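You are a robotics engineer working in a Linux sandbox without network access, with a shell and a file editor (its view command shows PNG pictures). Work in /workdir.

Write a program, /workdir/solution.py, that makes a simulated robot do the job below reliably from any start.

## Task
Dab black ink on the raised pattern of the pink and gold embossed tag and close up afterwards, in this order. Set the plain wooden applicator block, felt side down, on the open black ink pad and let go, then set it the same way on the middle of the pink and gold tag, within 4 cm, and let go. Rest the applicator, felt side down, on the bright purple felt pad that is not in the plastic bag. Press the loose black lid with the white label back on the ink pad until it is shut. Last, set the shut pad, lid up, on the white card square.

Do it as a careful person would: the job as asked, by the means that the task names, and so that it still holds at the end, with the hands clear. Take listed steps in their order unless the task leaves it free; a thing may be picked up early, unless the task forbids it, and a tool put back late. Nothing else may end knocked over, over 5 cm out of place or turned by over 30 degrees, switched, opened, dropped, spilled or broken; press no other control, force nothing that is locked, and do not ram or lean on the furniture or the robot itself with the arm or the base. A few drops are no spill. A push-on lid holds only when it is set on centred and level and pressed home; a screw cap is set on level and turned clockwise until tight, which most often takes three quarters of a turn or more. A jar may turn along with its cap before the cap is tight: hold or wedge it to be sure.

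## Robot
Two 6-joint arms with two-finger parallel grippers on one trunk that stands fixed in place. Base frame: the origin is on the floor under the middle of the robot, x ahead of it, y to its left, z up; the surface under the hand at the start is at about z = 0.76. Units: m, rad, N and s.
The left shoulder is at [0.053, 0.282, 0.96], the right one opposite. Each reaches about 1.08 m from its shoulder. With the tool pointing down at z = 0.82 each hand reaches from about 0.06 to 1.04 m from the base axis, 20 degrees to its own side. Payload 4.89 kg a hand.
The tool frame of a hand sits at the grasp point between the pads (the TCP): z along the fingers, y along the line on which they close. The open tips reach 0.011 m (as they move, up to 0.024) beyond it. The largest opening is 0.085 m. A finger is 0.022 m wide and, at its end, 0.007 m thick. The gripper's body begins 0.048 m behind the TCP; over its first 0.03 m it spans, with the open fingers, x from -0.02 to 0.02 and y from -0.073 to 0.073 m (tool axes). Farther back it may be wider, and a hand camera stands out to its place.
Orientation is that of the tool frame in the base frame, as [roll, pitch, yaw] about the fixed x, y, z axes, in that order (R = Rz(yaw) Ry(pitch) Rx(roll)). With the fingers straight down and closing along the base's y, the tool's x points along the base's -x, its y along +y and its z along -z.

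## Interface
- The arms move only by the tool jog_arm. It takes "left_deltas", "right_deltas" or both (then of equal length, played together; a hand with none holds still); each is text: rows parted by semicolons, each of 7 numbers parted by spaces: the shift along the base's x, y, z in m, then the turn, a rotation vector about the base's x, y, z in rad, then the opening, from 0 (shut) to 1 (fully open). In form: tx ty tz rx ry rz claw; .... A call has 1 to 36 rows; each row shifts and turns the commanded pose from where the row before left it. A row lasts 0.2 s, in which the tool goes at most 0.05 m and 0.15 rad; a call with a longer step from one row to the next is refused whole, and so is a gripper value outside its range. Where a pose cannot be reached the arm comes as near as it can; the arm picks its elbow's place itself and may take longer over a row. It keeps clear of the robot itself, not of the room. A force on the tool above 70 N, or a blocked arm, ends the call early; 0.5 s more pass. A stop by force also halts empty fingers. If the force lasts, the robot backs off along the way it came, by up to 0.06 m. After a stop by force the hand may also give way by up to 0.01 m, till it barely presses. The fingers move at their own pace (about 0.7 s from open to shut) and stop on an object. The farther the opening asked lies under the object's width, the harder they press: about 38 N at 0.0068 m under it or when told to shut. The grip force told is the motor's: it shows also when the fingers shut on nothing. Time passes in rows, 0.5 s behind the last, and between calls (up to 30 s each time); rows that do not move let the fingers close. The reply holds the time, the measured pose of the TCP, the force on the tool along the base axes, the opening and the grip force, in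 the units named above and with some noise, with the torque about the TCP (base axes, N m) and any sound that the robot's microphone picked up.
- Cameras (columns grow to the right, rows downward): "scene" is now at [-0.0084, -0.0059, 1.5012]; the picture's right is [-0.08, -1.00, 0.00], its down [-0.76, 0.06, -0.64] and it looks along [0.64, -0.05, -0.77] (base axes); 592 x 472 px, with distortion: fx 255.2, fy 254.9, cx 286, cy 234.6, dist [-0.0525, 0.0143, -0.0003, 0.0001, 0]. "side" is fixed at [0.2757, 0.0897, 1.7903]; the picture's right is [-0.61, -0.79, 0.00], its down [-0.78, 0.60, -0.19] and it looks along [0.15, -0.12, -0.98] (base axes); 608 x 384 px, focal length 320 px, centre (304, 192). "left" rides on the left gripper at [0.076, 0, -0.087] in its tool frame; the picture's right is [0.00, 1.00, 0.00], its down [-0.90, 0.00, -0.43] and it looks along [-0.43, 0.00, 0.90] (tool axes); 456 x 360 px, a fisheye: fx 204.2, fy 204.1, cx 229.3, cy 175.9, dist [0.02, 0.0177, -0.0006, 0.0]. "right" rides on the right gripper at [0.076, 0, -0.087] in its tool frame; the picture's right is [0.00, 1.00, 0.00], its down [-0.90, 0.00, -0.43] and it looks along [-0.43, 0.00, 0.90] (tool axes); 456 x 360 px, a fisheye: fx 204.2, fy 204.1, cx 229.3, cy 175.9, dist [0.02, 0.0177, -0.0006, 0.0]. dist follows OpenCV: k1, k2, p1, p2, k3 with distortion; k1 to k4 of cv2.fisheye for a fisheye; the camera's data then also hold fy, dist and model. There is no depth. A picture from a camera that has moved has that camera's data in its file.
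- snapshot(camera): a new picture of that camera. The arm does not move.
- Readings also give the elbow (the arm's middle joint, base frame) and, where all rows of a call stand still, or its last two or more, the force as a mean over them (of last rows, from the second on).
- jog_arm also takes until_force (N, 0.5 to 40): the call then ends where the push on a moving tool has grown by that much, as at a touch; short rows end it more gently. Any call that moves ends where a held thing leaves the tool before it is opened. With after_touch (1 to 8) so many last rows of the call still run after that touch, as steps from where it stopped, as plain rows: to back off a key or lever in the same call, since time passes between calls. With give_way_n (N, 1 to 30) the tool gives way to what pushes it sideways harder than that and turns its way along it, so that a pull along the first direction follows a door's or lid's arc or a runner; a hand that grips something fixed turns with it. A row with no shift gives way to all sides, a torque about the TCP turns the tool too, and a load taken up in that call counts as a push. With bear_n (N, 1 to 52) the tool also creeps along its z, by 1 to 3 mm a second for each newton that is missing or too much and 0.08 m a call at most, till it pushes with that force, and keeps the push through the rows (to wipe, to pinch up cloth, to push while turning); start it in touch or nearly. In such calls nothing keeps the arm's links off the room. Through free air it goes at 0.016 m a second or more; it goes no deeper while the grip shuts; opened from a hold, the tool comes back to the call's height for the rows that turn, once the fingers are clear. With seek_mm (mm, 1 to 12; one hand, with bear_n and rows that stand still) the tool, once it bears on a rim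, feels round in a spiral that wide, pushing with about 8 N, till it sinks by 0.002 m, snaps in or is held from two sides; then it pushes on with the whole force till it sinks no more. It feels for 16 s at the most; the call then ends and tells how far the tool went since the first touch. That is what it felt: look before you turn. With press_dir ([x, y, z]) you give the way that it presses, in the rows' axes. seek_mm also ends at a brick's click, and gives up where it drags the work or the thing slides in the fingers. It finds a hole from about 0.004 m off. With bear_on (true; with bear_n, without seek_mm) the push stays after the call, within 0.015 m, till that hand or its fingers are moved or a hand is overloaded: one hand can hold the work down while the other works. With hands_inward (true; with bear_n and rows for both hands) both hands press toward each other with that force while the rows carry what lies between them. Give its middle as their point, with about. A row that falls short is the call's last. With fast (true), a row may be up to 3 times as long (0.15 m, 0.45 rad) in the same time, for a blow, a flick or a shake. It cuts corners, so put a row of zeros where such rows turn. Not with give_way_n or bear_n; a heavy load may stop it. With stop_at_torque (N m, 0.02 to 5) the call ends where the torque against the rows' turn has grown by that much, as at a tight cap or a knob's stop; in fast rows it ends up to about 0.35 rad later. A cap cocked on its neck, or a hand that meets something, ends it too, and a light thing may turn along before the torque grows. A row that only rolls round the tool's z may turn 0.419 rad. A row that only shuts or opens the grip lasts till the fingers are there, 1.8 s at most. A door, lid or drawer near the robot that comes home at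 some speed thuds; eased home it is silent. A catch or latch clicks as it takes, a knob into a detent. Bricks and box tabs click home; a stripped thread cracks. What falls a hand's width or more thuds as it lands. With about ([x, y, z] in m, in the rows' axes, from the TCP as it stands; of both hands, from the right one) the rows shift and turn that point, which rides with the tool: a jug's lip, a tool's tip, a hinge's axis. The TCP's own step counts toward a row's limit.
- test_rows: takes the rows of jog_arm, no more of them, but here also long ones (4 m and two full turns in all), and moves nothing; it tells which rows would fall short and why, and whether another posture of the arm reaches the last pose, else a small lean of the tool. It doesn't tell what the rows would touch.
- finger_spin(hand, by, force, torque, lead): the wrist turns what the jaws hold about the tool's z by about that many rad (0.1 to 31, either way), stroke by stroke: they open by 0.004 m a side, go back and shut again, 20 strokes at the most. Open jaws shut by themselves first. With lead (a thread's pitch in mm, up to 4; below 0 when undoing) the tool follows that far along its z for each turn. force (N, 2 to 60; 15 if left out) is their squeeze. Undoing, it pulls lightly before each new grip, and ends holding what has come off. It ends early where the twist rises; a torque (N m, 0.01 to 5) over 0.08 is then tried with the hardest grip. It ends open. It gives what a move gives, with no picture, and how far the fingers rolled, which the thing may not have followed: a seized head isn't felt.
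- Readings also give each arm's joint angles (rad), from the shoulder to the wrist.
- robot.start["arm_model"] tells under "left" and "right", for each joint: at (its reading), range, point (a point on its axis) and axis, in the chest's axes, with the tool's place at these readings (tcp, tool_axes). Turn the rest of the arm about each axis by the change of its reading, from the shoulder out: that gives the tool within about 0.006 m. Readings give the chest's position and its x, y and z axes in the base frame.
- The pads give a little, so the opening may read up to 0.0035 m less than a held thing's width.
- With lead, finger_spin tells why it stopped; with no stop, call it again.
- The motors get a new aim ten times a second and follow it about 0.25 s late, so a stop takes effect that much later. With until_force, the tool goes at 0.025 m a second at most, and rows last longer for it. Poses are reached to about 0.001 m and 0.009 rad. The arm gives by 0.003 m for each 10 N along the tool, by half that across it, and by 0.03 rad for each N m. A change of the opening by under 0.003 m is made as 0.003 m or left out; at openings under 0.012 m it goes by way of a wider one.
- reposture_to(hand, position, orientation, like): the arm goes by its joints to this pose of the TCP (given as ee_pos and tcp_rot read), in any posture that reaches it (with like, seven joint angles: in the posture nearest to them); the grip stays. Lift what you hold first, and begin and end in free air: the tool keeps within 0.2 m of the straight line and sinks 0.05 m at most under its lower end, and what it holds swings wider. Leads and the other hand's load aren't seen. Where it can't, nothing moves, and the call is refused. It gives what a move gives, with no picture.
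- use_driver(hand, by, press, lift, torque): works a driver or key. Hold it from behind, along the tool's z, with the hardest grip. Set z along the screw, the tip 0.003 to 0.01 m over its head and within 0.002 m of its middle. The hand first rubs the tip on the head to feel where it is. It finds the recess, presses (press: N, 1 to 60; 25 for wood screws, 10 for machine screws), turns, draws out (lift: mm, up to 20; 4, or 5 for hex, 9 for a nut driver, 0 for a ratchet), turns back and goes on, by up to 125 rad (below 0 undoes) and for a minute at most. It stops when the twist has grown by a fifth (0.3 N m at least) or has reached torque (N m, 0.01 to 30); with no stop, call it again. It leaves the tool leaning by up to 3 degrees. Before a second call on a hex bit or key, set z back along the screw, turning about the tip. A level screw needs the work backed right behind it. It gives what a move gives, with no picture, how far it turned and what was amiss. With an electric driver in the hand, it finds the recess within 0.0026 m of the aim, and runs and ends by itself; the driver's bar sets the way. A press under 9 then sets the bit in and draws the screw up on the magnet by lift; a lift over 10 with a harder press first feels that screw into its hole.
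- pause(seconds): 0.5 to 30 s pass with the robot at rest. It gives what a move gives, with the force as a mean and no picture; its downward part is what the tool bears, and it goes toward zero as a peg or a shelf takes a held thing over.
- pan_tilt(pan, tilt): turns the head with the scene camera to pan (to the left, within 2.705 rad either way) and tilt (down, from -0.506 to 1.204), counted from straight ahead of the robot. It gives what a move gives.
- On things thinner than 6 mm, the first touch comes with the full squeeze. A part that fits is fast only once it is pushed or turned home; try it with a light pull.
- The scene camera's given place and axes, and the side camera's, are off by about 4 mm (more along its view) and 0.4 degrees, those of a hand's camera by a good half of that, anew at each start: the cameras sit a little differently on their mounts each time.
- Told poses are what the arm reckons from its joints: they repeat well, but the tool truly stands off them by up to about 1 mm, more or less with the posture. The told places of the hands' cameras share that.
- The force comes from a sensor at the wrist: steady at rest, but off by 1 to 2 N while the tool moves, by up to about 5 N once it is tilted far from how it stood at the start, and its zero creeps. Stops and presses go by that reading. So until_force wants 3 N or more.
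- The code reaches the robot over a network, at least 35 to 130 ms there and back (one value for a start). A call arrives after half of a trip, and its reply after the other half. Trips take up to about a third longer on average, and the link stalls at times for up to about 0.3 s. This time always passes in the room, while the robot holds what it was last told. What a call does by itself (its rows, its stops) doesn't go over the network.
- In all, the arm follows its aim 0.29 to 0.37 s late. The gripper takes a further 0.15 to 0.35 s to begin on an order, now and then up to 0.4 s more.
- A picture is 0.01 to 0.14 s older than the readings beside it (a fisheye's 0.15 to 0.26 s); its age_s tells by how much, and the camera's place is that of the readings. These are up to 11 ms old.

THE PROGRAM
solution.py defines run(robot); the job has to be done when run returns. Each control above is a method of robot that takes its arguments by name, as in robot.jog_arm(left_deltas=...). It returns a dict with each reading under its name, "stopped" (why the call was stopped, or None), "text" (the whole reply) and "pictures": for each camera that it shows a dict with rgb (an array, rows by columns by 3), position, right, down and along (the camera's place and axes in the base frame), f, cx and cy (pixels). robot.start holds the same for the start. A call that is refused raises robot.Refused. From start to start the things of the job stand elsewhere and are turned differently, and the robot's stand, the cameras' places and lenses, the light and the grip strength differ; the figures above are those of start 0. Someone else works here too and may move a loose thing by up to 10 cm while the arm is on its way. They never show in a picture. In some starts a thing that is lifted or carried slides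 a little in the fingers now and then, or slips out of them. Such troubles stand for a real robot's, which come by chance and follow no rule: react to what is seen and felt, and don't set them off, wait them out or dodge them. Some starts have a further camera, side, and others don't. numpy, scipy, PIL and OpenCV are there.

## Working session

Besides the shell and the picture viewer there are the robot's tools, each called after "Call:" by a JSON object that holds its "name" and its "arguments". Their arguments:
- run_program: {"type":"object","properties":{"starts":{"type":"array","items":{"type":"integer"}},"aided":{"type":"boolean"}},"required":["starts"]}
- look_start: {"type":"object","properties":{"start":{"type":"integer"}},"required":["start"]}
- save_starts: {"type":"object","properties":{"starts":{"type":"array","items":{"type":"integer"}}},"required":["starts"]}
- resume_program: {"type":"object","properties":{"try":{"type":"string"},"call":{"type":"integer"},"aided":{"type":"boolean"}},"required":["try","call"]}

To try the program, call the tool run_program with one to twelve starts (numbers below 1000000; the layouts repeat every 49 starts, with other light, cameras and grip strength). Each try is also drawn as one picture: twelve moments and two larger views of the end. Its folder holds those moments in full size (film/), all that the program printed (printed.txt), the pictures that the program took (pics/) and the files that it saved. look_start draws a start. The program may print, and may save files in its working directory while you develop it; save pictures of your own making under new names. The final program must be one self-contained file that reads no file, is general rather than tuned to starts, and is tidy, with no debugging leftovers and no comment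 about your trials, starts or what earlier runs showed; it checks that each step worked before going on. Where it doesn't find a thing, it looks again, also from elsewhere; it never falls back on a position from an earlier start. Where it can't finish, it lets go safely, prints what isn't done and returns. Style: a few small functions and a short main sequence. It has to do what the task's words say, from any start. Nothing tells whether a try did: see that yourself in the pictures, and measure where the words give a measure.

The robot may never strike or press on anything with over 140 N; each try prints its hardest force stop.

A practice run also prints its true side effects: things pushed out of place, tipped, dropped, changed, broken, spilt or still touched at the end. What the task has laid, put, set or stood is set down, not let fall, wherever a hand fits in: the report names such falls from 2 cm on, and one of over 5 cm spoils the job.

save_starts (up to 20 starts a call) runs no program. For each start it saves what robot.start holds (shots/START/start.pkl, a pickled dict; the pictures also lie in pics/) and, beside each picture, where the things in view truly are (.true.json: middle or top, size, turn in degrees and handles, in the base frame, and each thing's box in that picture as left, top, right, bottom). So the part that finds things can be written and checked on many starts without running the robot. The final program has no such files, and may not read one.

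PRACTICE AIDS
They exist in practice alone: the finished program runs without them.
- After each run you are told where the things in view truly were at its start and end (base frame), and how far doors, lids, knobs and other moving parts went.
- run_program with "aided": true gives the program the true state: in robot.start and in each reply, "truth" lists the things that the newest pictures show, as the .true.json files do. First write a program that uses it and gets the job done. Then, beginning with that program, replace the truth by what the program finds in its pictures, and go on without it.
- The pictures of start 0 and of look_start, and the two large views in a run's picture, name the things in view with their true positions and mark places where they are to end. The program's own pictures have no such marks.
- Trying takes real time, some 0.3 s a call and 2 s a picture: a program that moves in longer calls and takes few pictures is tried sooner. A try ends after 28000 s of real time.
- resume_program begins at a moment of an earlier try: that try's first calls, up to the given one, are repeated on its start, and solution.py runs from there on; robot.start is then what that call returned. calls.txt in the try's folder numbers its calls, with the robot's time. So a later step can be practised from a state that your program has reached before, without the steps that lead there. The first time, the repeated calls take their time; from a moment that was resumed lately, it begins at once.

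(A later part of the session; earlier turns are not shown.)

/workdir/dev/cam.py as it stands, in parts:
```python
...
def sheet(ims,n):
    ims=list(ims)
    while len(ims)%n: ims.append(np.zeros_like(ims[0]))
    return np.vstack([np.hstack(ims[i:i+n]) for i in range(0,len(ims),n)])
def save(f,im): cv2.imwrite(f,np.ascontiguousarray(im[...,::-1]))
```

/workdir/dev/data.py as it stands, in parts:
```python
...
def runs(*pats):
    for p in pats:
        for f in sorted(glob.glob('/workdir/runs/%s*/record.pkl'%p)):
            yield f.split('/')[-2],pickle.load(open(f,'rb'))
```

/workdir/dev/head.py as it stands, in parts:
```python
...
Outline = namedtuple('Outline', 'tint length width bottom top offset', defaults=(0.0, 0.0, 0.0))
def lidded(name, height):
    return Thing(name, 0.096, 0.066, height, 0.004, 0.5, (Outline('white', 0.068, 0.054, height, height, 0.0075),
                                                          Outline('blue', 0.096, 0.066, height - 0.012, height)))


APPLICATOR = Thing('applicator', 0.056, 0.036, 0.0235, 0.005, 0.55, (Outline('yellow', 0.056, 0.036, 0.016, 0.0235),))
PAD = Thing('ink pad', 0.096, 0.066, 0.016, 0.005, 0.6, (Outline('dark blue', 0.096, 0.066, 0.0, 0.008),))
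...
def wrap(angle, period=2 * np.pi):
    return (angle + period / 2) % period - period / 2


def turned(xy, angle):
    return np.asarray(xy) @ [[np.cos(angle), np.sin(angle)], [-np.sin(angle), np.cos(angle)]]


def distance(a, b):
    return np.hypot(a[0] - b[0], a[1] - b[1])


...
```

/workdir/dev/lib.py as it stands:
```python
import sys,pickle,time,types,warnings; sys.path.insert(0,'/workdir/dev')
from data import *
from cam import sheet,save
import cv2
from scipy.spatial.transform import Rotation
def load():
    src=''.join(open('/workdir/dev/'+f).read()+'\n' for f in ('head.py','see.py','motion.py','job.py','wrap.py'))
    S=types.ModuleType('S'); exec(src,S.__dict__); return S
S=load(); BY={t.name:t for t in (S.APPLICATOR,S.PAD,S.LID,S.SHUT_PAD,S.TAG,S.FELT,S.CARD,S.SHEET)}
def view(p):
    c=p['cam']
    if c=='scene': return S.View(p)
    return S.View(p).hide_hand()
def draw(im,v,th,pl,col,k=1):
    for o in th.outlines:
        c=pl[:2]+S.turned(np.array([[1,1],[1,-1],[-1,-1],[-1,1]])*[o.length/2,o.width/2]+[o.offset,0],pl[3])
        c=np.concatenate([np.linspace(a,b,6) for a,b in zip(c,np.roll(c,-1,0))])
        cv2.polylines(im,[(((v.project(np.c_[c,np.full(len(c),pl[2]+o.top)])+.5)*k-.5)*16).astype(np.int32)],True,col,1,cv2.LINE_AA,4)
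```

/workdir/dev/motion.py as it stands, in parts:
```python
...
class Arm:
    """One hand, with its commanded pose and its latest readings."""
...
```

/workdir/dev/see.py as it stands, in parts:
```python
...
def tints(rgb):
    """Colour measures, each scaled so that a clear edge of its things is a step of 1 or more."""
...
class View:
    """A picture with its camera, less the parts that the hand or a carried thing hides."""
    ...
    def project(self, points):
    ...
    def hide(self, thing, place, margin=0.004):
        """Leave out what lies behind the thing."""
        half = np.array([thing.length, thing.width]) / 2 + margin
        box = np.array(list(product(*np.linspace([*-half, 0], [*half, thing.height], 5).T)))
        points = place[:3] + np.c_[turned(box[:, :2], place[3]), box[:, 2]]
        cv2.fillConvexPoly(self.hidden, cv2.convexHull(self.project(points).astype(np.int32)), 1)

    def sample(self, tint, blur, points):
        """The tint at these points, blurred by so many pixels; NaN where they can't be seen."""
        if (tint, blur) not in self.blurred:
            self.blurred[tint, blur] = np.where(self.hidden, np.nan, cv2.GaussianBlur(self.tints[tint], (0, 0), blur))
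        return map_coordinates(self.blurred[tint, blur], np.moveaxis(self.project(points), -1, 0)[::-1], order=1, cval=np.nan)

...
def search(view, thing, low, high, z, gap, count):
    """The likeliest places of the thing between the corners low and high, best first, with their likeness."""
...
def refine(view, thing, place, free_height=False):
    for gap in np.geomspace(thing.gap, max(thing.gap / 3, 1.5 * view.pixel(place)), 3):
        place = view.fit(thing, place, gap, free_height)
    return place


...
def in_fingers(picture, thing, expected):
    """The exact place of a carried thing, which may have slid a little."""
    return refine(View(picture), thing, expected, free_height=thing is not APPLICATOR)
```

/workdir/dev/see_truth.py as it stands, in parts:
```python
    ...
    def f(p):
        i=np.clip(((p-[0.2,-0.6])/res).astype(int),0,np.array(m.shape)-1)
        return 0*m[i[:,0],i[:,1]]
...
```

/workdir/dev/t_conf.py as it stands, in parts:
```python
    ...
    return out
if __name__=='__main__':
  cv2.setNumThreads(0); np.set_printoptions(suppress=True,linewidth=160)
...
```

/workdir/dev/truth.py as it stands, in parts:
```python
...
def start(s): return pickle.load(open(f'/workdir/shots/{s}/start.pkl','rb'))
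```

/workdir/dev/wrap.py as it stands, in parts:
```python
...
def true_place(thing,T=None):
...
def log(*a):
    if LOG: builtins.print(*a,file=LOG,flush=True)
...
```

```bash
cd /workdir/dev; cat > t_lid.py <<'E'
from lib import *
np.set_printoptions(suppress=True,linewidth=160,precision=2)
# edge profiles in the fitted frames: where do the lid's outer edges and the label's edges lie?
def edge(v,tint,pl,z,side,pos,span,half):
    o=1j**side*np.exp(1j*pl[3]); d=np.linspace(pos-half,pos+half,81); t=np.linspace(*span,40)
    xy=complex(*pl[:2])+o*(d[:,None]+1j*t)
    s=np.nanmean(v.sample(tint,0.5,np.stack([xy.real,xy.imag,np.full(xy.shape,z)],-1)),1)
    g=np.abs(np.gradient(s)); g=np.maximum(g-0.4*g.max(),0); return (g@d/g.sum())*1e3
for name,R in runs('020','021'):
    r=next((r for r in R if r['fn']=='confirm' and r['thing']=='lid'),None)
    if r is None: continue
    p=r['pic']; v=S.View(p); f=p['rgb'].astype(np.float32); v.tints['lin']=(f.mean(2)/255)**2.2; v.tints['g']=f.mean(2)
    c=S.in_fingers(p,S.LID,r['true']); z=c[2]+0.012
    flipped=np.cos(c[3]-np.arctan2(p['along'][1],p['along'][0]))>0
    lab=[edge(v,'lin',c,z,0,.0415,(-.02,.02),.003),edge(v,'lin',c,z,1,.027,(-.035,.02),.002),edge(v,'lin',c,z,2,.0265,(-.02,.02),.003),edge(v,'lin',c,z,3,.027,(-.02,.035),.003)]
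    near=2 if flipped else 0; sp=lambda s:(0.02,0.045) if (s==1)==flipped else (-0.045,-0.02)
    out=[edge(v,'g',c,z,1,.033,sp(1),.003),edge(v,'g',c,z,3,.033,sp(3),.003),edge(v,'g',c,z,near,.048,(-.02,.02),.002),edge(v,'g',c,z,2,.0415,(-.02,.02),.003)]
    print(name[9:].rjust(4),int(flipped),'label',np.array(lab),'outer sides,near end,band',np.array(out),'dz %.1f'%((c[2]-r['true'][2])*1e3))
E
python3 -W ignore t_lid.py
```

```text
  51 0 label [41.06 26.51 25.63 26.56] outer sides,near end,band [33.27 33.37 48.38 42.62] dz -2.1
  54 0 label [41.04 26.51 25.63 26.48] outer sides,near end,band [33.2  33.42 48.03 41.57] dz 1.8
  58 0 label [41.03 26.43 25.11 26.38] outer sides,near end,band [33.11 33.46 48.41 41.36] dz 8.5
 128 0 label [40.76 26.58 25.62 26.52] outer sides,near end,band [33.35 33.52 47.82 42.37] dz -3.7
  61 0 label [40.81 26.54 25.75 26.73] outer sides,near end,band [33.23 33.68 48.34 42.18] dz 4.8
  66 1 label [40.99 26.26 25.55 26.44] outer sides,near end,band [33.22 33.04 49.59 42.11] dz 2.1
  69 0 label [41.15 26.37 25.6  26.54] outer sides,near end,band [33.06 33.48 48.5  42.52] dz -1.2
  71 0 label [41.04 26.66 25.67 26.73] outer sides,near end,band [33.39 33.72 48.01 42.83] dz -2.8
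  75 0 label [41.05 26.79 25.6  26.66] outer sides,near end,band [33.37 33.78 47.94 41.86] dz 1.5
  80 0 label [41.38 26.56 25.66 26.98] outer sides,near end,band [33.13 33.78 48.44 42.72] dz 0.0
  87 1 label [40.96 26.63 25.64 26.62] outer sides,near end,band [33.63 33.44 49.44 42.38] dz -0.9
  88 0 label [40.86 26.53 25.33 26.52] outer sides,near end,band [33.15 33.53 48.01 42.21] dz 0.7
  90 1 label [41.17 26.7  26.07 26.45] outer sides,near end,band [33.47 33.36 49.28 42.93] dz -0.1
```

```bash
cd /workdir/dev; sed -i "s/Outline('white', 0.068, 0.054, height, height, 0.0075)/Outline('white', 0.066, 0.0525, height, height, 0.0082)/" head.py; sed -i 's|max(thing.gap / 3, 1.5 \* view.pixel(place))|max(thing.gap / 5, 1.5 * view.pixel(place))|' see.py
cat > t_lid2.py <<'E'
from lib import *
np.set_printoptions(suppress=True,linewidth=160,precision=2)
rng=np.random.default_rng(0); nz=lambda:np.r_[rng.uniform(-.003,.003,2),0,rng.uniform(-.02,.02)]
T0=S.tints
def tints(rgb):
    t=T0(rgb); t['grey']=-t['blue']; t['dark']=-t['bright']*4; return t
S.tints=tints
O=S.Outline
PADS={'now':S.PAD,'blue':S.PAD._replace(outlines=(O('blue',.096,.066,0,.008),)),
 'blue+foam':S.PAD._replace(outlines=(O('blue',.096,.066,0,.008),O('grey',.078,.048,.016,.016))),
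 'foam':S.PAD._replace(outlines=(O('grey',.078,.048,.016,.016),))}
X={k:[] for k in PADS}
for name,R in runs(*sys.argv[1:]):
    i=next((i for i,r in enumerate(R) if r['fn']=='confirm' and r['thing']=='lid'),None)
    if i is None: continue
    r=R[i]; p=r['pic']; t=R[i+1]['true']; cp=r['true']
    c=S.in_fingers(p,S.LID,cp+nz()); v=view(p); v.hide(S.LID,c); h=np.arctan2(p['along'][1],p['along'][0]); line=name[9:].rjust(4)+' %d dz%5.1f yl%5.2f'%(np.cos(c[3]-h)>0,(c[2]-cp[2])*1e3,np.degrees(S.wrap(c[3]-cp[3],np.pi)))
    for k,th in PADS.items():
        g=S.refine(v,th,t+nz()); e=np.r_[S.turned((c-cp)[:2]-(g-t)[:2],-h)*1e3,np.degrees(S.wrap(g[3]-t[3],np.pi))]; X[k].append(e); line+=' | %5.2f %5.2f %5.2f'%tuple(e)
    print(line)
for k in X: print(k,np.mean(X[k],0),np.std(X[k],0))
E
python3 -W ignore t_lid2.py 020 021
```

```text
  51 0 dz -0.3 yl 0.49 | -1.14 -0.24  1.24 | -1.12 -0.28  1.30 | -1.10 -0.18  0.52 | -1.12 -0.22  0.06
  54 0 dz  3.2 yl 0.06 |  0.35 -0.16 -0.36 |  0.36 -0.17 -0.34 |  0.25 -0.13 -0.12 | -0.64  0.13 -0.18
  58 0 dz  9.8 yl 0.22 |  0.40 -0.37 -0.07 |  0.42 -0.42 -0.01 |  0.13  0.03 -0.53 | -0.94  1.12 -0.80
 128 0 dz -2.5 yl-0.31 | -0.19  1.35  0.07 | -0.18  1.33  0.06 | -0.31  1.38 -0.02 | -0.83  0.20  0.33
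  61 0 dz  6.5 yl 0.06 | -0.11 -0.03 -0.56 | -0.12  0.00 -0.56 | -0.40  0.44 -1.09 | -1.06  0.77 -0.91
  66 1 dz  3.3 yl-0.10 | -0.82 -0.21  0.04 | -0.82 -0.22  0.10 | -0.90 -0.30  0.14 | -1.67  0.10 -0.56
  69 0 dz  0.3 yl 0.13 | -0.05  0.08  0.41 | -0.04  0.10  0.36 | -0.05  0.02  0.22 | -0.11  0.53  0.73
  71 0 dz -1.0 yl-0.13 | -0.20 -0.56 -0.13 | -0.20 -0.55 -0.15 | -0.36 -0.47 -0.22 | -0.54 -0.19 -0.45
  75 0 dz  3.2 yl-0.02 |  0.81  1.73 -1.51 |  0.80  1.73 -1.50 |  0.65  2.06 -1.47 | -5.85  3.05 -0.49
  80 0 dz  1.9 yl 0.39 | -0.52  0.42 -0.55 | -0.52  0.47 -0.53 | -0.87  0.46 -0.42 | -1.24 -0.40  0.03
  87 1 dz  1.0 yl-0.20 | -0.62 -0.91 -0.20 | -0.63 -0.90 -0.19 | -0.63 -0.93 -0.16 | -0.82  0.22 -0.35
  88 0 dz  2.1 yl 0.23 |  0.05  0.63  0.49 |  0.04  0.70  0.45 | -0.31  0.60  0.69 | -0.78  1.96  0.36
  90 1 dz  1.8 yl-0.12 | -0.09 -0.73 -0.72 | -0.09 -0.67 -0.69 | -0.10 -0.77 -0.72 | -0.09  0.71 -1.11
now [-0.16  0.08 -0.14] [0.5  0.75 0.64]
blue [-0.16  0.09 -0.13] [0.5  0.75 0.64]
blue+foam [-0.31  0.17 -0.24] [0.47 0.8  0.58]
foam [-1.21  0.62 -0.26] [1.4  0.93 0.52]
```

```bash
cd /workdir; sed -n 60,72p runs/021_start66/calls.txt | cut -c1-150; grep -n -B3 -A3 "heard" runs/021_start66/log.txt | cut -c1-200
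cat > dev/exp_seek.py <<'E'

def run(robot):
    arm=Arm(robot,'right') if 'arm_model' in robot.start else None
    R=lambda o:(o['right_ee_pos'],o['right_wrist_force'],[l[:200] for l in o['text'].split('\n') if not l.startswith(('left_','right_','t:','chest','head'))],o.get('heard'))
    def jog(rows,**k):
        o=robot.jog_arm(right_deltas=';'.join(' '.join('%.4f'%v for v in r)+' 0' for r in rows),**k); print(R(o)); return o
    DX,DY,DA=OFFS
    jog([[DX,DY,0,0,0,DA]])
    jog([[0,0,-0.002,0,0,0]]*25,until_force=3.5)
    o=jog([[0,0,-0.0007,0,0,0]]*28,until_force=25)
    if 'snap' not in o['text']:
        jog([[0,0,0.0065,0,0,0]])
        o=jog([[0,0,0,0,0,0]]*3,bear_n=25,seek_mm=4)
    print(list(o))
E
(cat dev/head.py dev/motion.py; echo "OFFS=(0.002,0.002,0)"; sed "s/    arm=Arm.*//" dev/exp_seek.py) > solution.py
```

```text
60 123.6 s jog_arm
61 125.8 s jog_arm
62 128.7 s jog_arm
63 128.8 s snapshot
64 130.0 s jog_arm
65 133.8 s jog_arm
66 140.3 s jog_arm
67 141.5 s jog_arm
68 142.7 s jog_arm
69 144.2 s jog_arm
70 144.3 s snapshot
71 149.4 s jog_arm
72 153.1 s jog_arm
109-   MOVED ink pad lid [0.579, -0.198, 0.801] -60.0 -> [0.567, -0.177, 0.801] -60.0 0 None
110-65 l 17 3.5 t 133.8 [0.5672, -0.1779, 0.7897] [-60.1  -0.1] [-0.1, -0.9, 2.0] 0.066 stopped in row 16 (left hand): the force on the tool changed by as much as was asked; the commanded pose now lie
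111-   MOVED ink pad lid [0.567, -0.177, 0.801] -60.0 -> [0.567, -0.177, 0.776] -60.0 0 None
112:66 l 29 25 t 140.3 [0.5682, -0.1791, 0.7836] [-60.1   0.3] [0.3, -0.6, 2.5] 0.066 heard: snap stopped in row 29 (left hand): the force on the tool changed by as much as was asked; the commanded po
113-67 l 1  t 141.5 [0.5671, -0.1779, 0.7824] [-60.1   0.3] [-0.1, -0.3, 0.8] 0.0803
114-68 l 2  t 142.7 [0.5671, -0.178, 0.8226] [-60.1  -0.1] [0.2, -0.7, -0.1] 0.0803
115-69 l 4  t 144.2 [0.5764, -0.1941, 0.879] [-60.1  -0.1] [-0.6, -0.1, 0.8] 0.0852
```

```bash
cd /workdir; sed -i 's/right_/left_/; s/right_ee_pos/left_ee_pos/; s/right_wrist/left_wrist/; s/right_deltas/left_deltas/' dev/exp_seek.py; sed -i "s/startswith(('left_','left_',/startswith(('left_','right_',/" dev/exp_seek.py; (cat dev/head.py; echo "OFFS=(0.003,0.001,0)"; sed "s/    arm=Arm.*//" dev/exp_seek.py) > solution.py; tail -14 solution.py
```

```text
def run(robot):

    R=lambda o:(o['left_ee_pos'],o['left_wrist_force'],[l[:200] for l in o['text'].split('\n') if not l.startswith(('left_','right_','t:','chest','head'))],o.get('heard'))
    def jog(rows,**k):
        o=robot.jog_arm(left_deltas=';'.join(' '.join('%.4f'%v for v in r)+' 0' for r in rows),**k); print(R(o)); return o
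    DX,DY,DA=OFFS
    jog([[DX,DY,0,0,0,DA]])
    jog([[0,0,-0.002,0,0,0]]*25,until_force=3.5)
    o=jog([[0,0,-0.0007,0,0,0]]*28,until_force=25)
    if 'snap' not in o['text']:
        jog([[0,0,0.0065,0,0,0]])
        o=jog([[0,0,0,0,0,0]]*3,bear_n=25,seek_mm=4)
    print(list(o))
```

Call:
{"name": "resume_program", "arguments": {"try": "021_start66", "call": 64, "aided": true}}

```text
start 66: the program ran to its end; ended at 159 s after 5 calls; force stops 0; side effects: black pad is still touched; black pad/cap is still touched; picture: runs/022_start66/film.png
truly, at the start (base frame, m): wooden ink applicator middle [0.976, -0.056, 0.773], turned -6.0 degrees; black ink pad middle [0.567, -0.177, 0.768], turned -60.0 degrees; inked embossed tag middle [0.368, 0.158, 0.761], turned -148.0 degrees; purple felt pad middle [0.866, 0.074, 0.761], its own corners [[0.841, 0.081, 0.761], [0.866, 0.053, 0.761], [0.886, 0.063, 0.761], [0.868, 0.097, 0.761]], 100% lying open; white mount board square middle [0.41, -0.215, 0.761], turned 38.0 degrees; fluted lid middle [0.621, 0.289, 0.78], turned -120.0 degrees; embossing powder jar middle [0.621, 0.289, 0.771], turned -120.0 degrees; press lever middle [0.818, -0.435, 0.997], turned to -0.0 degrees (shut 0.0, open 80.0); upper die middle [0.762, -0.435, 0.848], slid to -0.0 (shut 0.0, open 0.038); embossing press middle [0.77, -0.435, 0.837], turned -90.0 degrees; smooth foil tag middle [0.78, -0.261, 0.761], turned -94.0 degrees; foil tape roll middle [0.706, 0.347, 0.768], turned -90.0 degrees; green felt pad middle [0.744, 0.285, 0.77], its own corners [[0.723, 0.295, 0.766], [0.739, 0.263, 0.771], [0.763, 0.273, 0.774], [0.751, 0.307, 0.77]], 100% lying open; tan felt pad middle [0.74, 0.287, 0.767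], its own corners [[0.722, 0.303, 0.763], [0.734, 0.266, 0.768], [0.757, 0.273, 0.771], [0.749, 0.309, 0.766]], 100% lying open; clean felt pad middle [0.745, 0.277, 0.763], its own corners [[0.735, 0.298, 0.762], [0.721, 0.276, 0.764], [0.755, 0.257, 0.765], [0.77, 0.278, 0.762]], 100% lying open; stained craft sheet middle [0.698, 0.075, 0.76], its own corners [[0.552, 0.176, 0.76], [0.566, -0.044, 0.76], [0.844, -0.026, 0.76], [0.83, 0.194, 0.76]], 100% lying open
truly, at the end (base frame, m): wooden ink applicator middle [0.866, 0.074, 0.776], turned -48.0 degrees; black ink pad middle [0.568, -0.178, 0.768], turned -61.0 degrees; inked embossed tag middle [0.368, 0.158, 0.761], turned -148.0 degrees; purple felt pad middle [0.866, 0.075, 0.761], its own corners [[0.842, 0.083, 0.761], [0.865, 0.053, 0.761], [0.885, 0.063, 0.761], [0.869, 0.098, 0.761]], 100% lying open; white mount board square middle [0.41, -0.215, 0.761], turned 38.0 degrees; ink pad lid middle [0.571, -0.176, 0.776], turned -61.0 degrees; embossed silver tag middle [0.755, -0.149, 0.761], turned -82.0 degrees; smooth foil tag middle [0.78, -0.261, 0.761], turned -94.0 degrees; stained craft sheet middle [0.698, 0.075, 0.76], its own corners [[0.552, 0.176, 0.76], [0.566, -0.044, 0.76], [0.844, -0.026, 0.76], [0.83, 0.194, 0.76]], 100% lying open; upper die middle [0.762, -0.435, 0.848], slid to -0.0 (shut 0.0, open 0.038); embossing press middle [0.77, -0.435, 0.837], turned -90.0 degrees; black felt pad middle [0.794, 0.158, 0.762], its own corners [[0.775, 0.173, 0.762], [0.775, 0.145, 0.762], [0.811, 0.142, 0.762], [0.817, 0.172, 0.762]], 100% lying open; press lever middle [0.818, -0.435, 0.997], turned to -0.0 degrees (shut 0.0, open 80.0); heat tool middle [0.985, -0.238, 0.784], turned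 -90.0 degrees; speckled grey felt pad middle [0.776, 0.195, 0.762], its own corners [[0.753, 0.211, 0.761], [0.754, 0.182, 0.762], [0.798, 0.18, 0.762], [0.798, 0.208, 0.761]], 100% lying open
truly, parts that move: press lever turns from 0 (shut) to 80 (open) degrees: -0 at the start, -0 to -0 on the way, -0 at the end; upper die slides from 0 (shut) to 38 (open) mm: -0 at the start, -0 to -0 on the way, -0 at the end
([0.5702, -0.1766, 0.8145], [-0.3, -1.0, 0.6], ["left joints allow a turn about the tool's z of: [2.618, -3.316]"], None)
([0.5698, -0.1762, 0.7909], [0.2, -0.1, 1.2], ["left joints allow a turn about the tool's z of: [2.618, -3.316]", "stopped in row 14 (left hand): the force on the tool changed by as much as was asked; the commanded pose now lies on the row's line, as far along as the tool got"], None)
([0.5713, -0.1771, 0.7853], [0.3, -0.6, 2.0], ["left joints allow a turn about the tool's z of: [2.618, -3.316]", "stopped in row 28 (left hand): the force on the tool changed by as much as was asked; the commanded pose now lies on the row's line, as far along as the tool got"], None)
([0.5699, -0.1768, 0.791], [0.4, -0.6, 0.4], ["left joints allow a turn about the tool's z of: [2.618, -3.316]"], None)
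([0.5708, -0.1769, 0.785], [-0.8, -1.9, 8.7], ["left joints allow a turn about the tool's z of: [2.618, -3.316]", 'the left tool went since the first touch: [0.0007, 0.0004, -0.0004]'], None)
['stopped', 'text', 't', 'left_ee_pos', 'left_tcp_rot', 'left_wrist_force', 'left_mean force', 'left_moment', 'left_gripper_width', 'left_gripper_force', 'left_joint angles', 'left_elbow', 'right_ee_pos', 'right_tcp_rot', 'right_wrist_force', 'right_mean force', 'right_moment', 'right_gripper_width', 'right_gripper_force', 'right_joint angles', 'right_elbow', "left joints allow a turn about the tool's z of", 'the left tool went since the first touch', 'chest position', 'chest axes', 'head pan, tilt', 'truth', 'pictures']
```

```bash
cd /workdir/dev; cat > t_over2.py <<'E'
from lib import *
from multiprocessing import Pool
TH=[BY[k] for k in sys.argv[1].split(',')]
def one(a):
    name,p=a; v=S.View(p); out=[]
    for th in TH:
        t=S.true_place(th,p['truth'])
        if t is None: continue
        t0=time.time(); F=S.search(v,th,(0.22,-0.5),(1.14,0.58),S.TABLE,th.width/7,4)
        for i,(sc,pl) in enumerate(F):
            im=cv2.resize(p['rgb'],None,fx=3,fy=3,interpolation=cv2.INTER_CUBIC); draw(im,v,th,pl,(0,255,0),3)
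            c=(v.project(pl[:3])*3).astype(int); im=cv2.copyMakeBorder(im,110,110,110,110,0)[c[1]:c[1]+220,c[0]:c[0]+220].copy()
            cv2.putText(im,'%s %.2f %.2f %.2f'%(name,sc,*pl[:2]),(3,13),0,0.45,(0,255,255),1)
            out.append((th.name,name,i,sc,S.distance(pl,t),im,time.time()-t0))
    return out
if __name__=='__main__':
  cv2.setNumThreads(0)
  A=sum(Pool(2).map(one,[(n[9:],R[0]['pic']) for n,R in runs(*sys.argv[2:])]),[]); ims=[]
  for th in TH:
    B=[a for a in A if a[0]==th.name]; T=[a for a in B if a[4]<0.025]; F=sorted([a for a in B if a[4]>=0.025],key=lambda a:-a[3])
    print(th.name,'found %d/%d'%(len({a[1] for a in T}),len({a[1] for a in B})),'ranks',[a[2] for a in T if a[2]],'true',np.round(np.percentile([a[3] for a in T],[0,10,50]),2),'false',np.round([a[3] for a in F[:4]],2),'err',np.round(np.percentile([a[4]*1e3 for a in T],[50,100])),'t %.1f'%B[0][6])
    ims+=[a[5] for a in F[:8]]
  save('a.png',sheet(ims,8))
E
time OMP_NUM_THREADS=1 python3 -W ignore t_over2.py "applicator,ink pad,lid,tag,purple felt,card,craft sheet" 020 021
```

```text
applicator found 13/14 ranks [1, 1, 1, 2, 1] true [0.54 0.58 0.67] false [0.72 0.7  0.69 0.69] err [12. 20.] t 1.3
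ink pad found 14/14 ranks [] true [0.9  0.91 0.94] false [0.82 0.81 0.8  0.8 ] err [ 8. 16.] t 0.4
lid found 14/14 ranks [] true [0.63 0.7  0.74] false [0.58 0.57 0.57 0.56] err [ 7. 13.] t 1.3
tag found 14/14 ranks [] true [0.54 0.62 0.72] false [0.28 0.26 0.24 0.23] err [ 7. 16.] t 0.8
purple felt found 14/14 ranks [] true [0.52 0.53 0.59] false [0.44 0.43 0.43 0.42] err [10. 18.] t 1.7
card found 14/14 ranks [] true [0.99 0.99 0.99] false [0.76 0.75 0.74 0.74] err [ 7. 15.] t 0.1
craft sheet found 14/14 ranks [] true [0.89 0.9  0.93] false [0.56 0.48 0.48 0.47] err [ 9. 18.] t 0.1
real	0m45.928s
user	1m14.403s
sys	0m7.357s
```

View /workdir/dev/a.png

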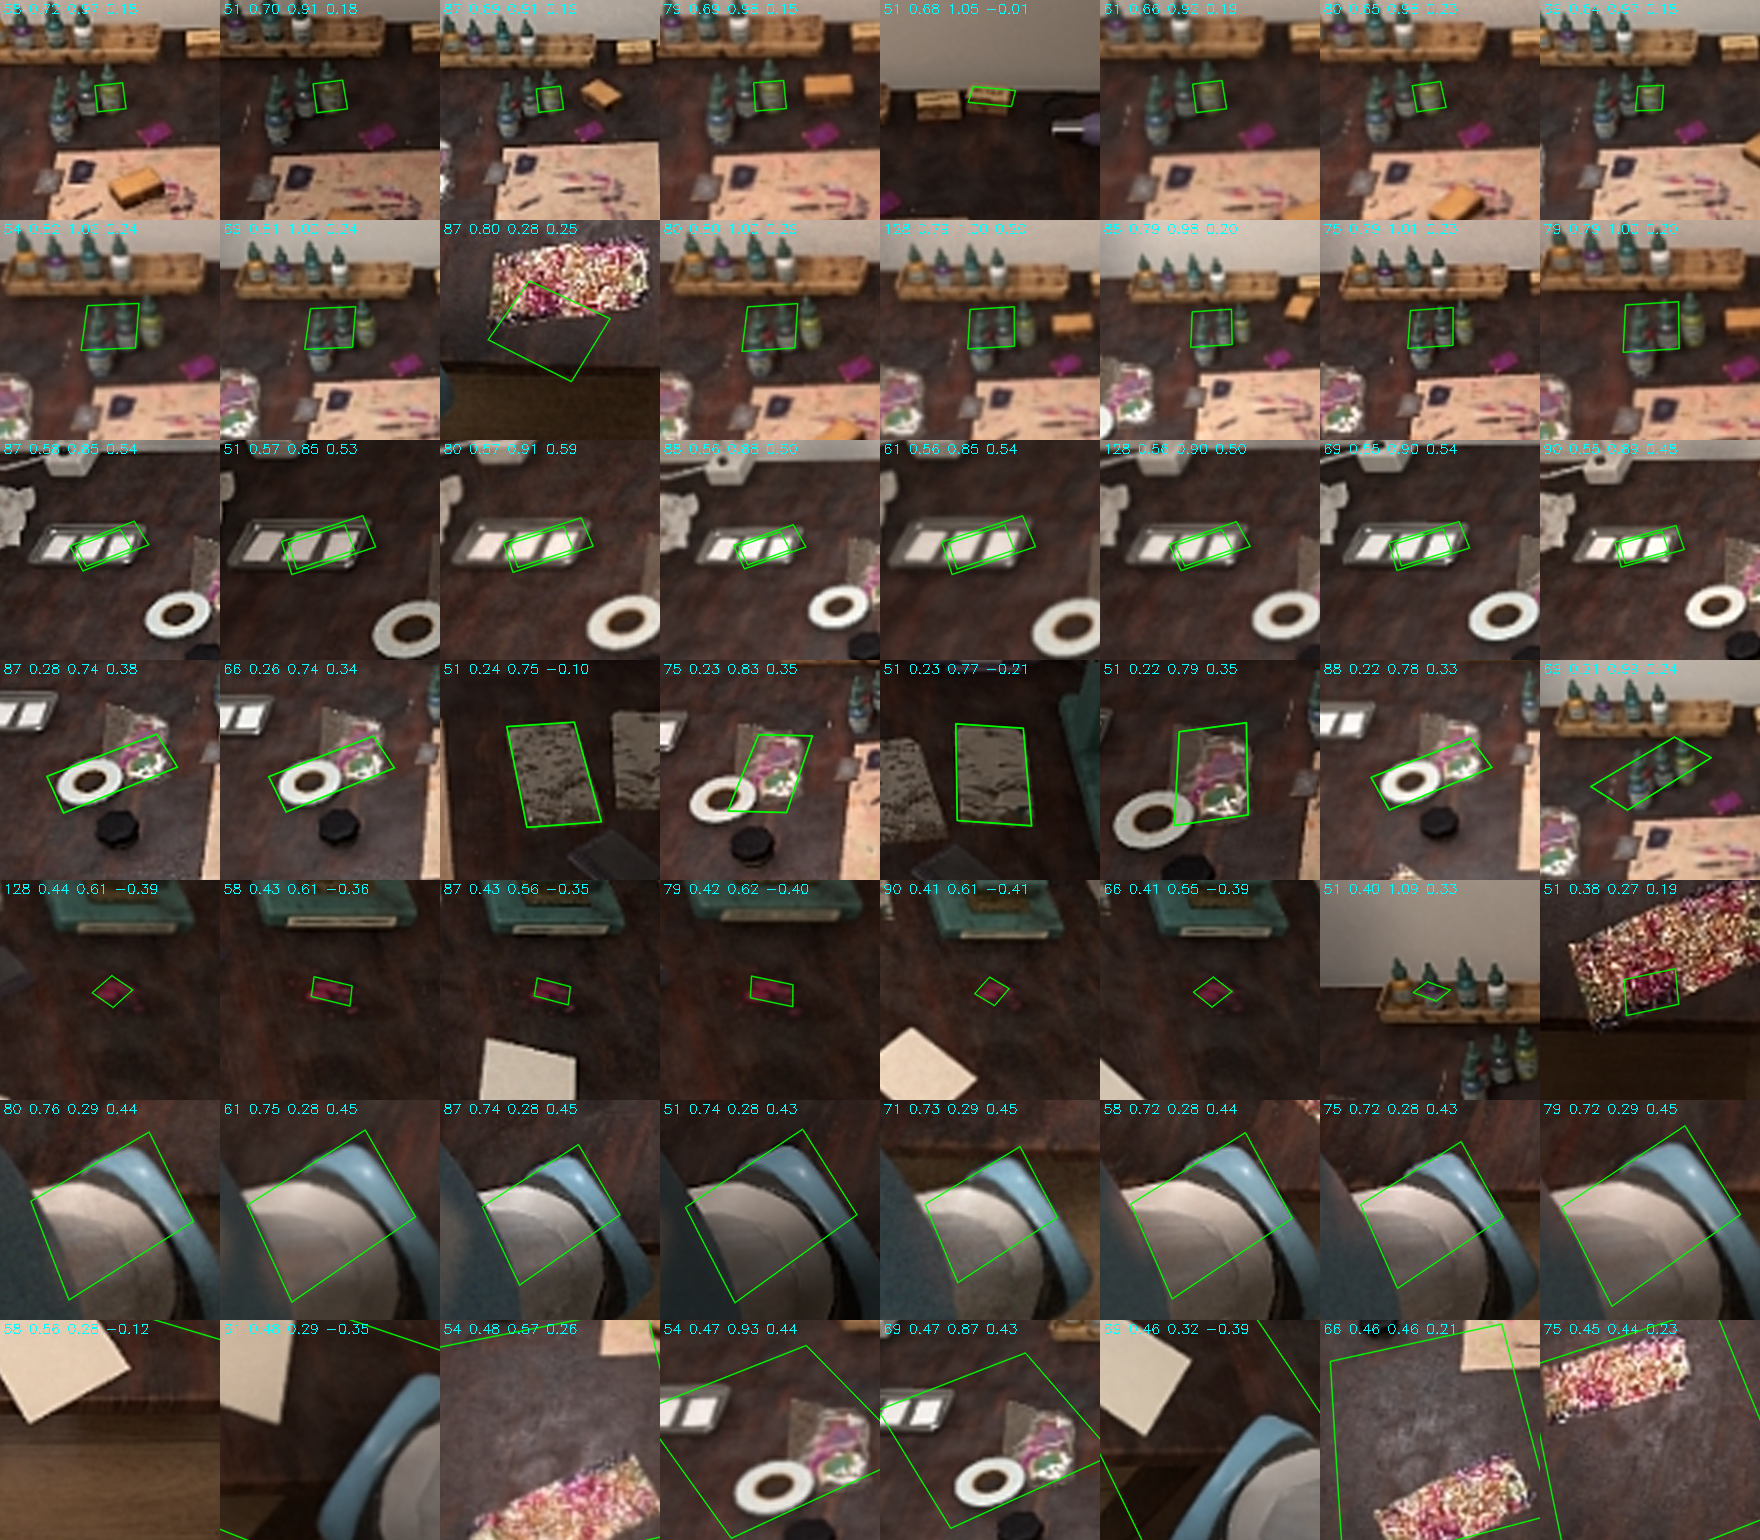

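```bash
cd /workdir/dev; cat > t_over3.py <<'E'
from lib import *
from multiprocessing import Pool
import collections,json
T0=S.tints
def mk(k):
  def tints(rgb):
    t=T0(rgb); r,y=np.moveaxis(-np.diff(np.log(rgb.astype(np.float32)+25)),-1,0)
    t['yellow']=(y-k*np.maximum(np.median(r)-r,0)*(rgb[...,0]<235))/0.12
    return t
  return tints
OFF=json.load(open('offsets.json'))
def one(a):
    name,p,k,bot=a; S.tints=mk(k); v=S.View(p); out=[]
    for th in ([S.APPLICATOR._replace(outlines=(S.Outline('yellow',.056,.036,bot,.0235),))] if k>=0 else [S.PAD,S.LID,S.TAG,S.FELT,S.CARD]):
        t=S.true_place(th,p['truth']); sh=S.true_place(S.SHEET,p['truth']); off=sh[:2]-(0.698,0.125)
        if t is None: continue
        F=S.search(v,th,(0.25,-0.45),(1.12,0.52),S.TABLE,th.width/7,4)
        out+=[(th.name,name,i,sc,S.distance(pl,t),pl[:2]-off) for i,(sc,pl) in enumerate(F)]
    return out
if __name__=='__main__':
  cv2.setNumThreads(0); P=Pool(2); D=[(n[9:],R[0]['pic']) for n,R in runs('020','021')]
  for cfg in eval(sys.argv[1]):
    A=sum(P.map(one,[d+cfg for d in D]),[])
    for th in sorted({a[0] for a in A}):
      B=[a for a in A if a[0]==th]; T=[a for a in B if a[4]<0.025]; F=sorted([a for a in B if a[4]>=0.025],key=lambda a:-a[3])
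      print(cfg,th,'found %d/%d'%(len({a[1] for a in T}),len({a[1] for a in B})),'ranks',[(a[1],a[2]) for a in T if a[2]],'true',np.round(np.percentile([a[3] for a in T],[0,10,50]),2),'false',np.round([a[3] for a in F[:4]],2))
      print('    ',collections.Counter(tuple((np.round(a[5]/0.05)*0.05).round(2).tolist()) for a in F if a[2]<3).most_common(9))
E
time OMP_NUM_THREADS=1 python3 -W ignore t_over3.py "[(-1e-9,0),(0,.016),(3,.016),(3,.008),(6,.012)]"
```

```text
(-1e-09, 0) card found 14/14 ranks [] true [0.99 0.99 0.99] false [0.76 0.75 0.74 0.74]
     [((1.0, -0.15), 5), ((1.0, -0.2), 4), ((0.3, 0.45), 3), ((0.25, 0.45), 3), ((0.25, 0.5), 3), ((0.2, 0.45), 2), ((0.25, 0.4), 1), ((0.3, 0.5), 1), ((0.2, 0.5), 1)]
(-1e-09, 0) ink pad found 14/14 ranks [] true [0.9  0.91 0.94] false [0.81 0.81 0.81 0.8 ]
     [((0.95, 0.25), 14), ((1.0, -0.15), 6), ((1.05, -0.15), 3), ((0.7, -0.35), 2), ((0.7, -0.45), 2), ((0.3, 0.25), 1)]
(-1e-09, 0) lid found 14/14 ranks [] true [0.63 0.71 0.74] false [0.56 0.55 0.55 0.53]
     [((1.0, -0.15), 11), ((0.85, 0.55), 5), ((1.05, -0.15), 3), ((1.0, -0.25), 3), ((0.25, 0.45), 2), ((0.85, 0.5), 2), ((1.05, -0.25), 1), ((0.15, 0.1), 1)]
(-1e-09, 0) purple felt found 14/14 ranks [] true [0.52 0.53 0.59] false [0.44 0.43 0.42 0.41]
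     [((0.55, -0.35), 12), ((1.1, 0.35), 3), ((0.45, 0.4), 2), ((0.8, 0.2), 2), ((0.25, 0.2), 1), ((0.6, -0.35), 1), ((0.3, 0.2), 1), ((0.35, 0.35), 1), ((0.35, 0.25), 1)]
(-1e-09, 0) tag found 14/14 ranks [] true [0.54 0.62 0.72] false [0.28 0.26 0.26 0.23]
     [((0.8, 0.35), 7), ((0.75, 0.4), 5), ((0.95, 0.25), 3), ((1.0, 0.25), 2), ((0.75, 0.35), 1), ((0.75, -0.2), 1), ((0.8, 0.4), 1), ((0.85, 0.2), 1), ((0.85, 0.15), 1)]
(0, 0.016) applicator found 13/14 ranks [('58', 1), ('79', 2), ('128', 1), ('71', 2), ('87', 1)] true [0.54 0.57 0.67] false [0.72 0.7  0.7  0.69]
     [((0.9, 0.2), 7), ((1.05, -0.0), 5), ((0.95, 0.2), 4), ((0.35, 0.2), 3), ((0.75, -0.35), 2), ((0.7, -0.35), 2), ((0.7, -0.4), 2), ((0.25, 0.5), 1), ((0.75, -0.4), 1)]
(3, 0.016) applicator found 11/14 ranks [('51', 3), ('54', 1), ('58', 3), ('128', 3), ('66', 3), ('71', 2), ('75', 2), ('87', 3), ('90', 1)] true [0.54 0.56 0.67] false [0.94 0.94 0.93 0.92]
     [((0.7, -0.4), 10), ((0.8, -0.35), 7), ((0.7, -0.35), 7), ((0.85, -0.35), 2), ((0.75, -0.35), 2), ((0.75, -0.4), 2), ((0.7, 0.4), 2), ((0.75, -0.45), 1), ((1.05, -0.0), 1)]
(3, 0.008) applicator found 12/14 ranks [('51', 1), ('54', 3), ('79', 3), ('128', 3), ('66', 3), ('69', 2), ('71', 1), ('87', 1), ('90', 1)] true [0.6  0.72 0.85] false [0.96 0.96 0.96 0.94]
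     [((0.7, -0.4), 9), ((0.7, -0.35), 7), ((0.75, -0.4), 5), ((0.85, -0.35), 4), ((0.8, -0.35), 3), ((0.75, -0.35), 2), ((1.0, -0.05), 1), ((0.35, 0.2), 1), ((0.45, 0.4), 1)]
(6, 0.012) applicator found 12/14 ranks [('51', 2), ('54', 1), ('58', 2), ('128', 2), ('61', 2), ('66', 3), ('69', 2), ('71', 2), ('75', 2), ('80', 2), ('87', 2), ('90', 2)] true [0.61 0.63 0.75] false [0.99 0.99 0.99 0.99]
     [((0.7, -0.4), 10), ((0.7, -0.35), 9), ((0.75, -0.4), 3), ((0.7, 0.4), 3), ((0.75, -0.35), 2), ((0.75, -0.45), 2), ((0.85, -0.35), 1), ((0.35, 0.2), 1)]
real	1m1.603s
user	1m35.456s
sys	0m12.492s
```

```bash
cd /workdir/dev; python3 - <<'E'
from lib import *
import json
st=pickle.load(open('/workdir/shots/0/start.pkl','rb'))
a=st['pictures']['side']['rgb']; b=st['pictures']['scene']['rgb']
a=cv2.resize(a,None,fx=1.5,fy=1.5,interpolation=cv2.INTER_CUBIC); b=cv2.resize(b,None,fx=1.5,fy=1.5,interpolation=cv2.INTER_CUBIC)
H=max(len(a),len(b)); pad=lambda x:cv2.copyMakeBorder(x,0,H-len(x),0,0,0)
save('a.png',np.hstack([pad(a),pad(b)]))
import glob
N={}
for f in glob.glob('/workdir/shots/0/pics/*.true.json'):
    T=json.load(open(f)); T=T if isinstance(T,list) else T.get('things',T)
    for t in T: N[t['name']]=t
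for n,t in N.items():
    if t.get('foot_top_z',[0,0])[1]>0.8: print(n,t['centre'],t.get('size'),t.get('foot_top_z'))
E
```

```text
(no output)
```

View /workdir/dev/a.png

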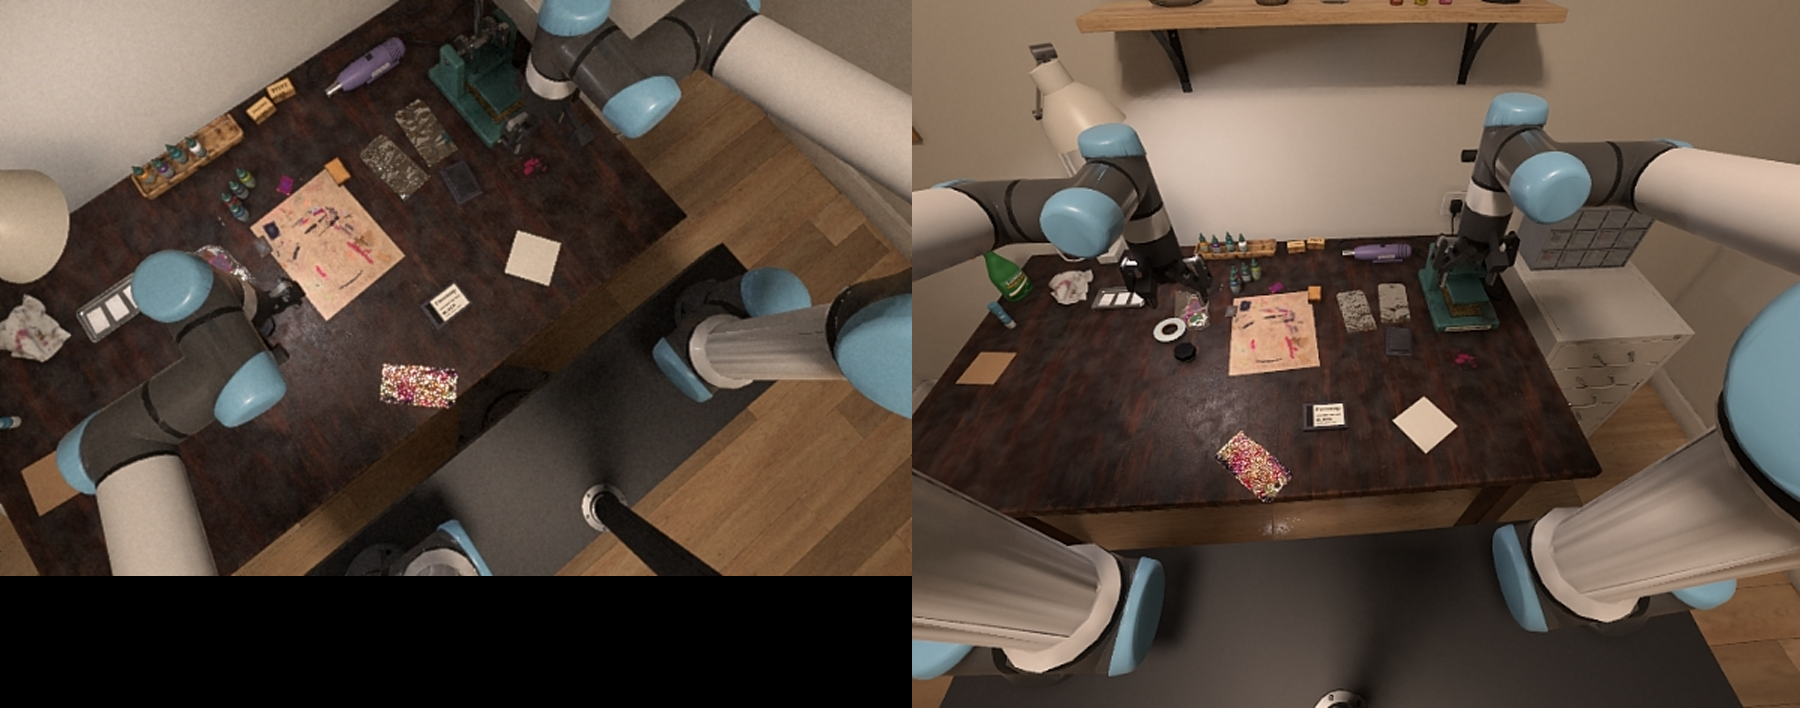

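```bash
cd /workdir/dev; python3 - <<'E'
from lib import *
from scipy.optimize import least_squares
from cam import project
st=pickle.load(open('/workdir/shots/0/start.pkl','rb')); A=st['pictures']['side']; B=st['pictures']['scene']
def tri(a,b):
    r=least_squares(lambda p:np.r_[project(A,p)-np.array(a)/1.5,project(B,p)-(np.array(b)-[912,0])/1.5],[0.8,0.4,1.0]); return r.x.round(3),r.fun.round(1)
print('shade centre',tri((20,228),(1085,120)))
for x in (0.9,1.0,1.08):
    print('shelf front if x=',x,[least_squares(lambda q:project(B,[x,*q])-(np.array(b)-[912,0])/1.5,[0,1.3]).x.round(2) for b in ((1085,30),(1565,18),(1187,90),(1462,82))])
import json,glob
for f in glob.glob('/workdir/shots/0/pics/*side*.true.json'):
    T=json.load(open(f)); print([t for t in (T if isinstance(T,list) else T['things']) if 'press' in t['name']])
E
```

```text
shade centre (array([0.705, 0.37 , 1.279]), array([ 0.9, -1.8, -2.7,  0.9]))
shelf front if x= 0.9 [array([0.39, 1.37]), array([-0.51,  1.37]), array([0.24, 1.27]), array([-0.33,  1.27])]
shelf front if x= 1.0 [array([0.44, 1.35]), array([-0.56,  1.36]), array([0.26, 1.24]), array([-0.36,  1.24])]
shelf front if x= 1.08 [array([0.47, 1.34]), array([-0.61,  1.35]), array([0.28, 1.22]), array([-0.39,  1.22])]
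[{'name': 'press lever', 'centre': [0.818, -0.385, 0.997], 'handles': [[0.83, -0.385, 1.142]], 'moves': 'turns', 'axis': [0.0, -1.0, 0.0], 'pivot': [0.81, -0.385, 0.902], 'now': -0.0, 'shut_open': [0.0, 80.0], 'box': [303, 0, 333, 43]}]
```

```bash
cd /workdir/dev; cat truth.py | head -30; cat > t_col.py <<'E'
from lib import *
import json
from multiprocessing import Pool
def shots():
    for i in range(49):
        st=pickle.load(open('/workdir/shots/%d/start.pkl'%i,'rb')); p=st['pictures']['scene']; T={}
        for f in sorted(glob.glob('/workdir/shots/%d/pics/*.true.json'%i)):
            J=json.load(open(f))
            for t in (J if isinstance(J,list) else J['things']): T[t['name']]=t
        J=json.load(open(glob.glob('/workdir/shots/%d/pics/*scene*.true.json'%i)[0]))
        p['truth']=T; p['cam']='scene'; p['shown']=[t['name'] for t in (J if isinstance(J,list) else J['things'])]
        yield 's%d'%i,p
def overviews(*pats):
    return [(n[9:],R[0]['pic']) for n,R in runs(*pats)]+list(shots())
def one(a):
    name,p=a; th=S.APPLICATOR; t=S.true_place(th,p['truth'])
    if t is None or 'wooden ink applicator' not in p['shown']: return []
    v=S.View(p); L=np.log(p['rgb'].astype(np.float32)+25); r,y=np.moveaxis(-np.diff(L),-1,0)
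    v.tints.update(r=r-np.median(r),y=y-np.median(y),b=L[...,0]-np.median(L[...,0]))
    off=S.true_place(S.SHEET,p['truth'])[:2]-(0.698,0.125)
    return [(S.distance(pl,t)<0.025,sc,*[v.sample(k,1.0,pl[None,:3]+[0,0,.02])[0] for k in 'ryb'],*(pl[:2]-off)) for sc,pl in S.search(v,th,(0.25,-0.45),(1.1,0.52),S.TABLE,th.width/7,6)]
if __name__=='__main__':
    cv2.setNumThreads(0); A=np.array(sum(Pool(2).map(one,overviews('020','021')),[]))
    import matplotlib; matplotlib.use('Agg'); import matplotlib.pyplot as P
    f,ax=P.subplots(1,3,figsize=(16,5)); c=np.where(A[:,0]>0,'r',np.where(A[:,5]>1.0,'g',np.where(A[:,6]<-.25,'c',np.where(A[:,5]<.6,'m','b'))))
    for a,(i,j) in zip(ax,((2,3),(4,3),(1,3))): a.scatter(A[:,i],A[:,j],c=c,s=12); a.set_xlabel(' s r y b'.split()[i-1])
    P.tight_layout(); P.savefig('a.png'); print(A[:,0].sum())
E
python3 -c "import matplotlib" ; time OMP_NUM_THREADS=1 python3 -W ignore t_col.py
```

```text
import json,glob,pickle
def truth(s):
    T={}
    for f in sorted(glob.glob(f'/workdir/shots/{s}/pics/*.true.json')):
        for t in json.load(open(f))['things']:
            T.setdefault(t['name'],t)
    return T
def start(s): return pickle.load(open(f'/workdir/shots/{s}/start.pkl','rb'))Traceback (most recent call last):
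  File "<string>", line 1, in <module>
    import matplotlib
ModuleNotFoundError: No module named 'matplotlib'
Traceback (most recent call last):
  File "/workdir/dev/t_col.py", line 24, in <module>
    import matplotlib; matplotlib.use('Agg'); import matplotlib.pyplot as P
    ^^^^^^^^^^^^^^^^^
ModuleNotFoundError: No module named 'matplotlib'

real	0m40.509s
user	1m9.102s
sys	0m9.363s
```

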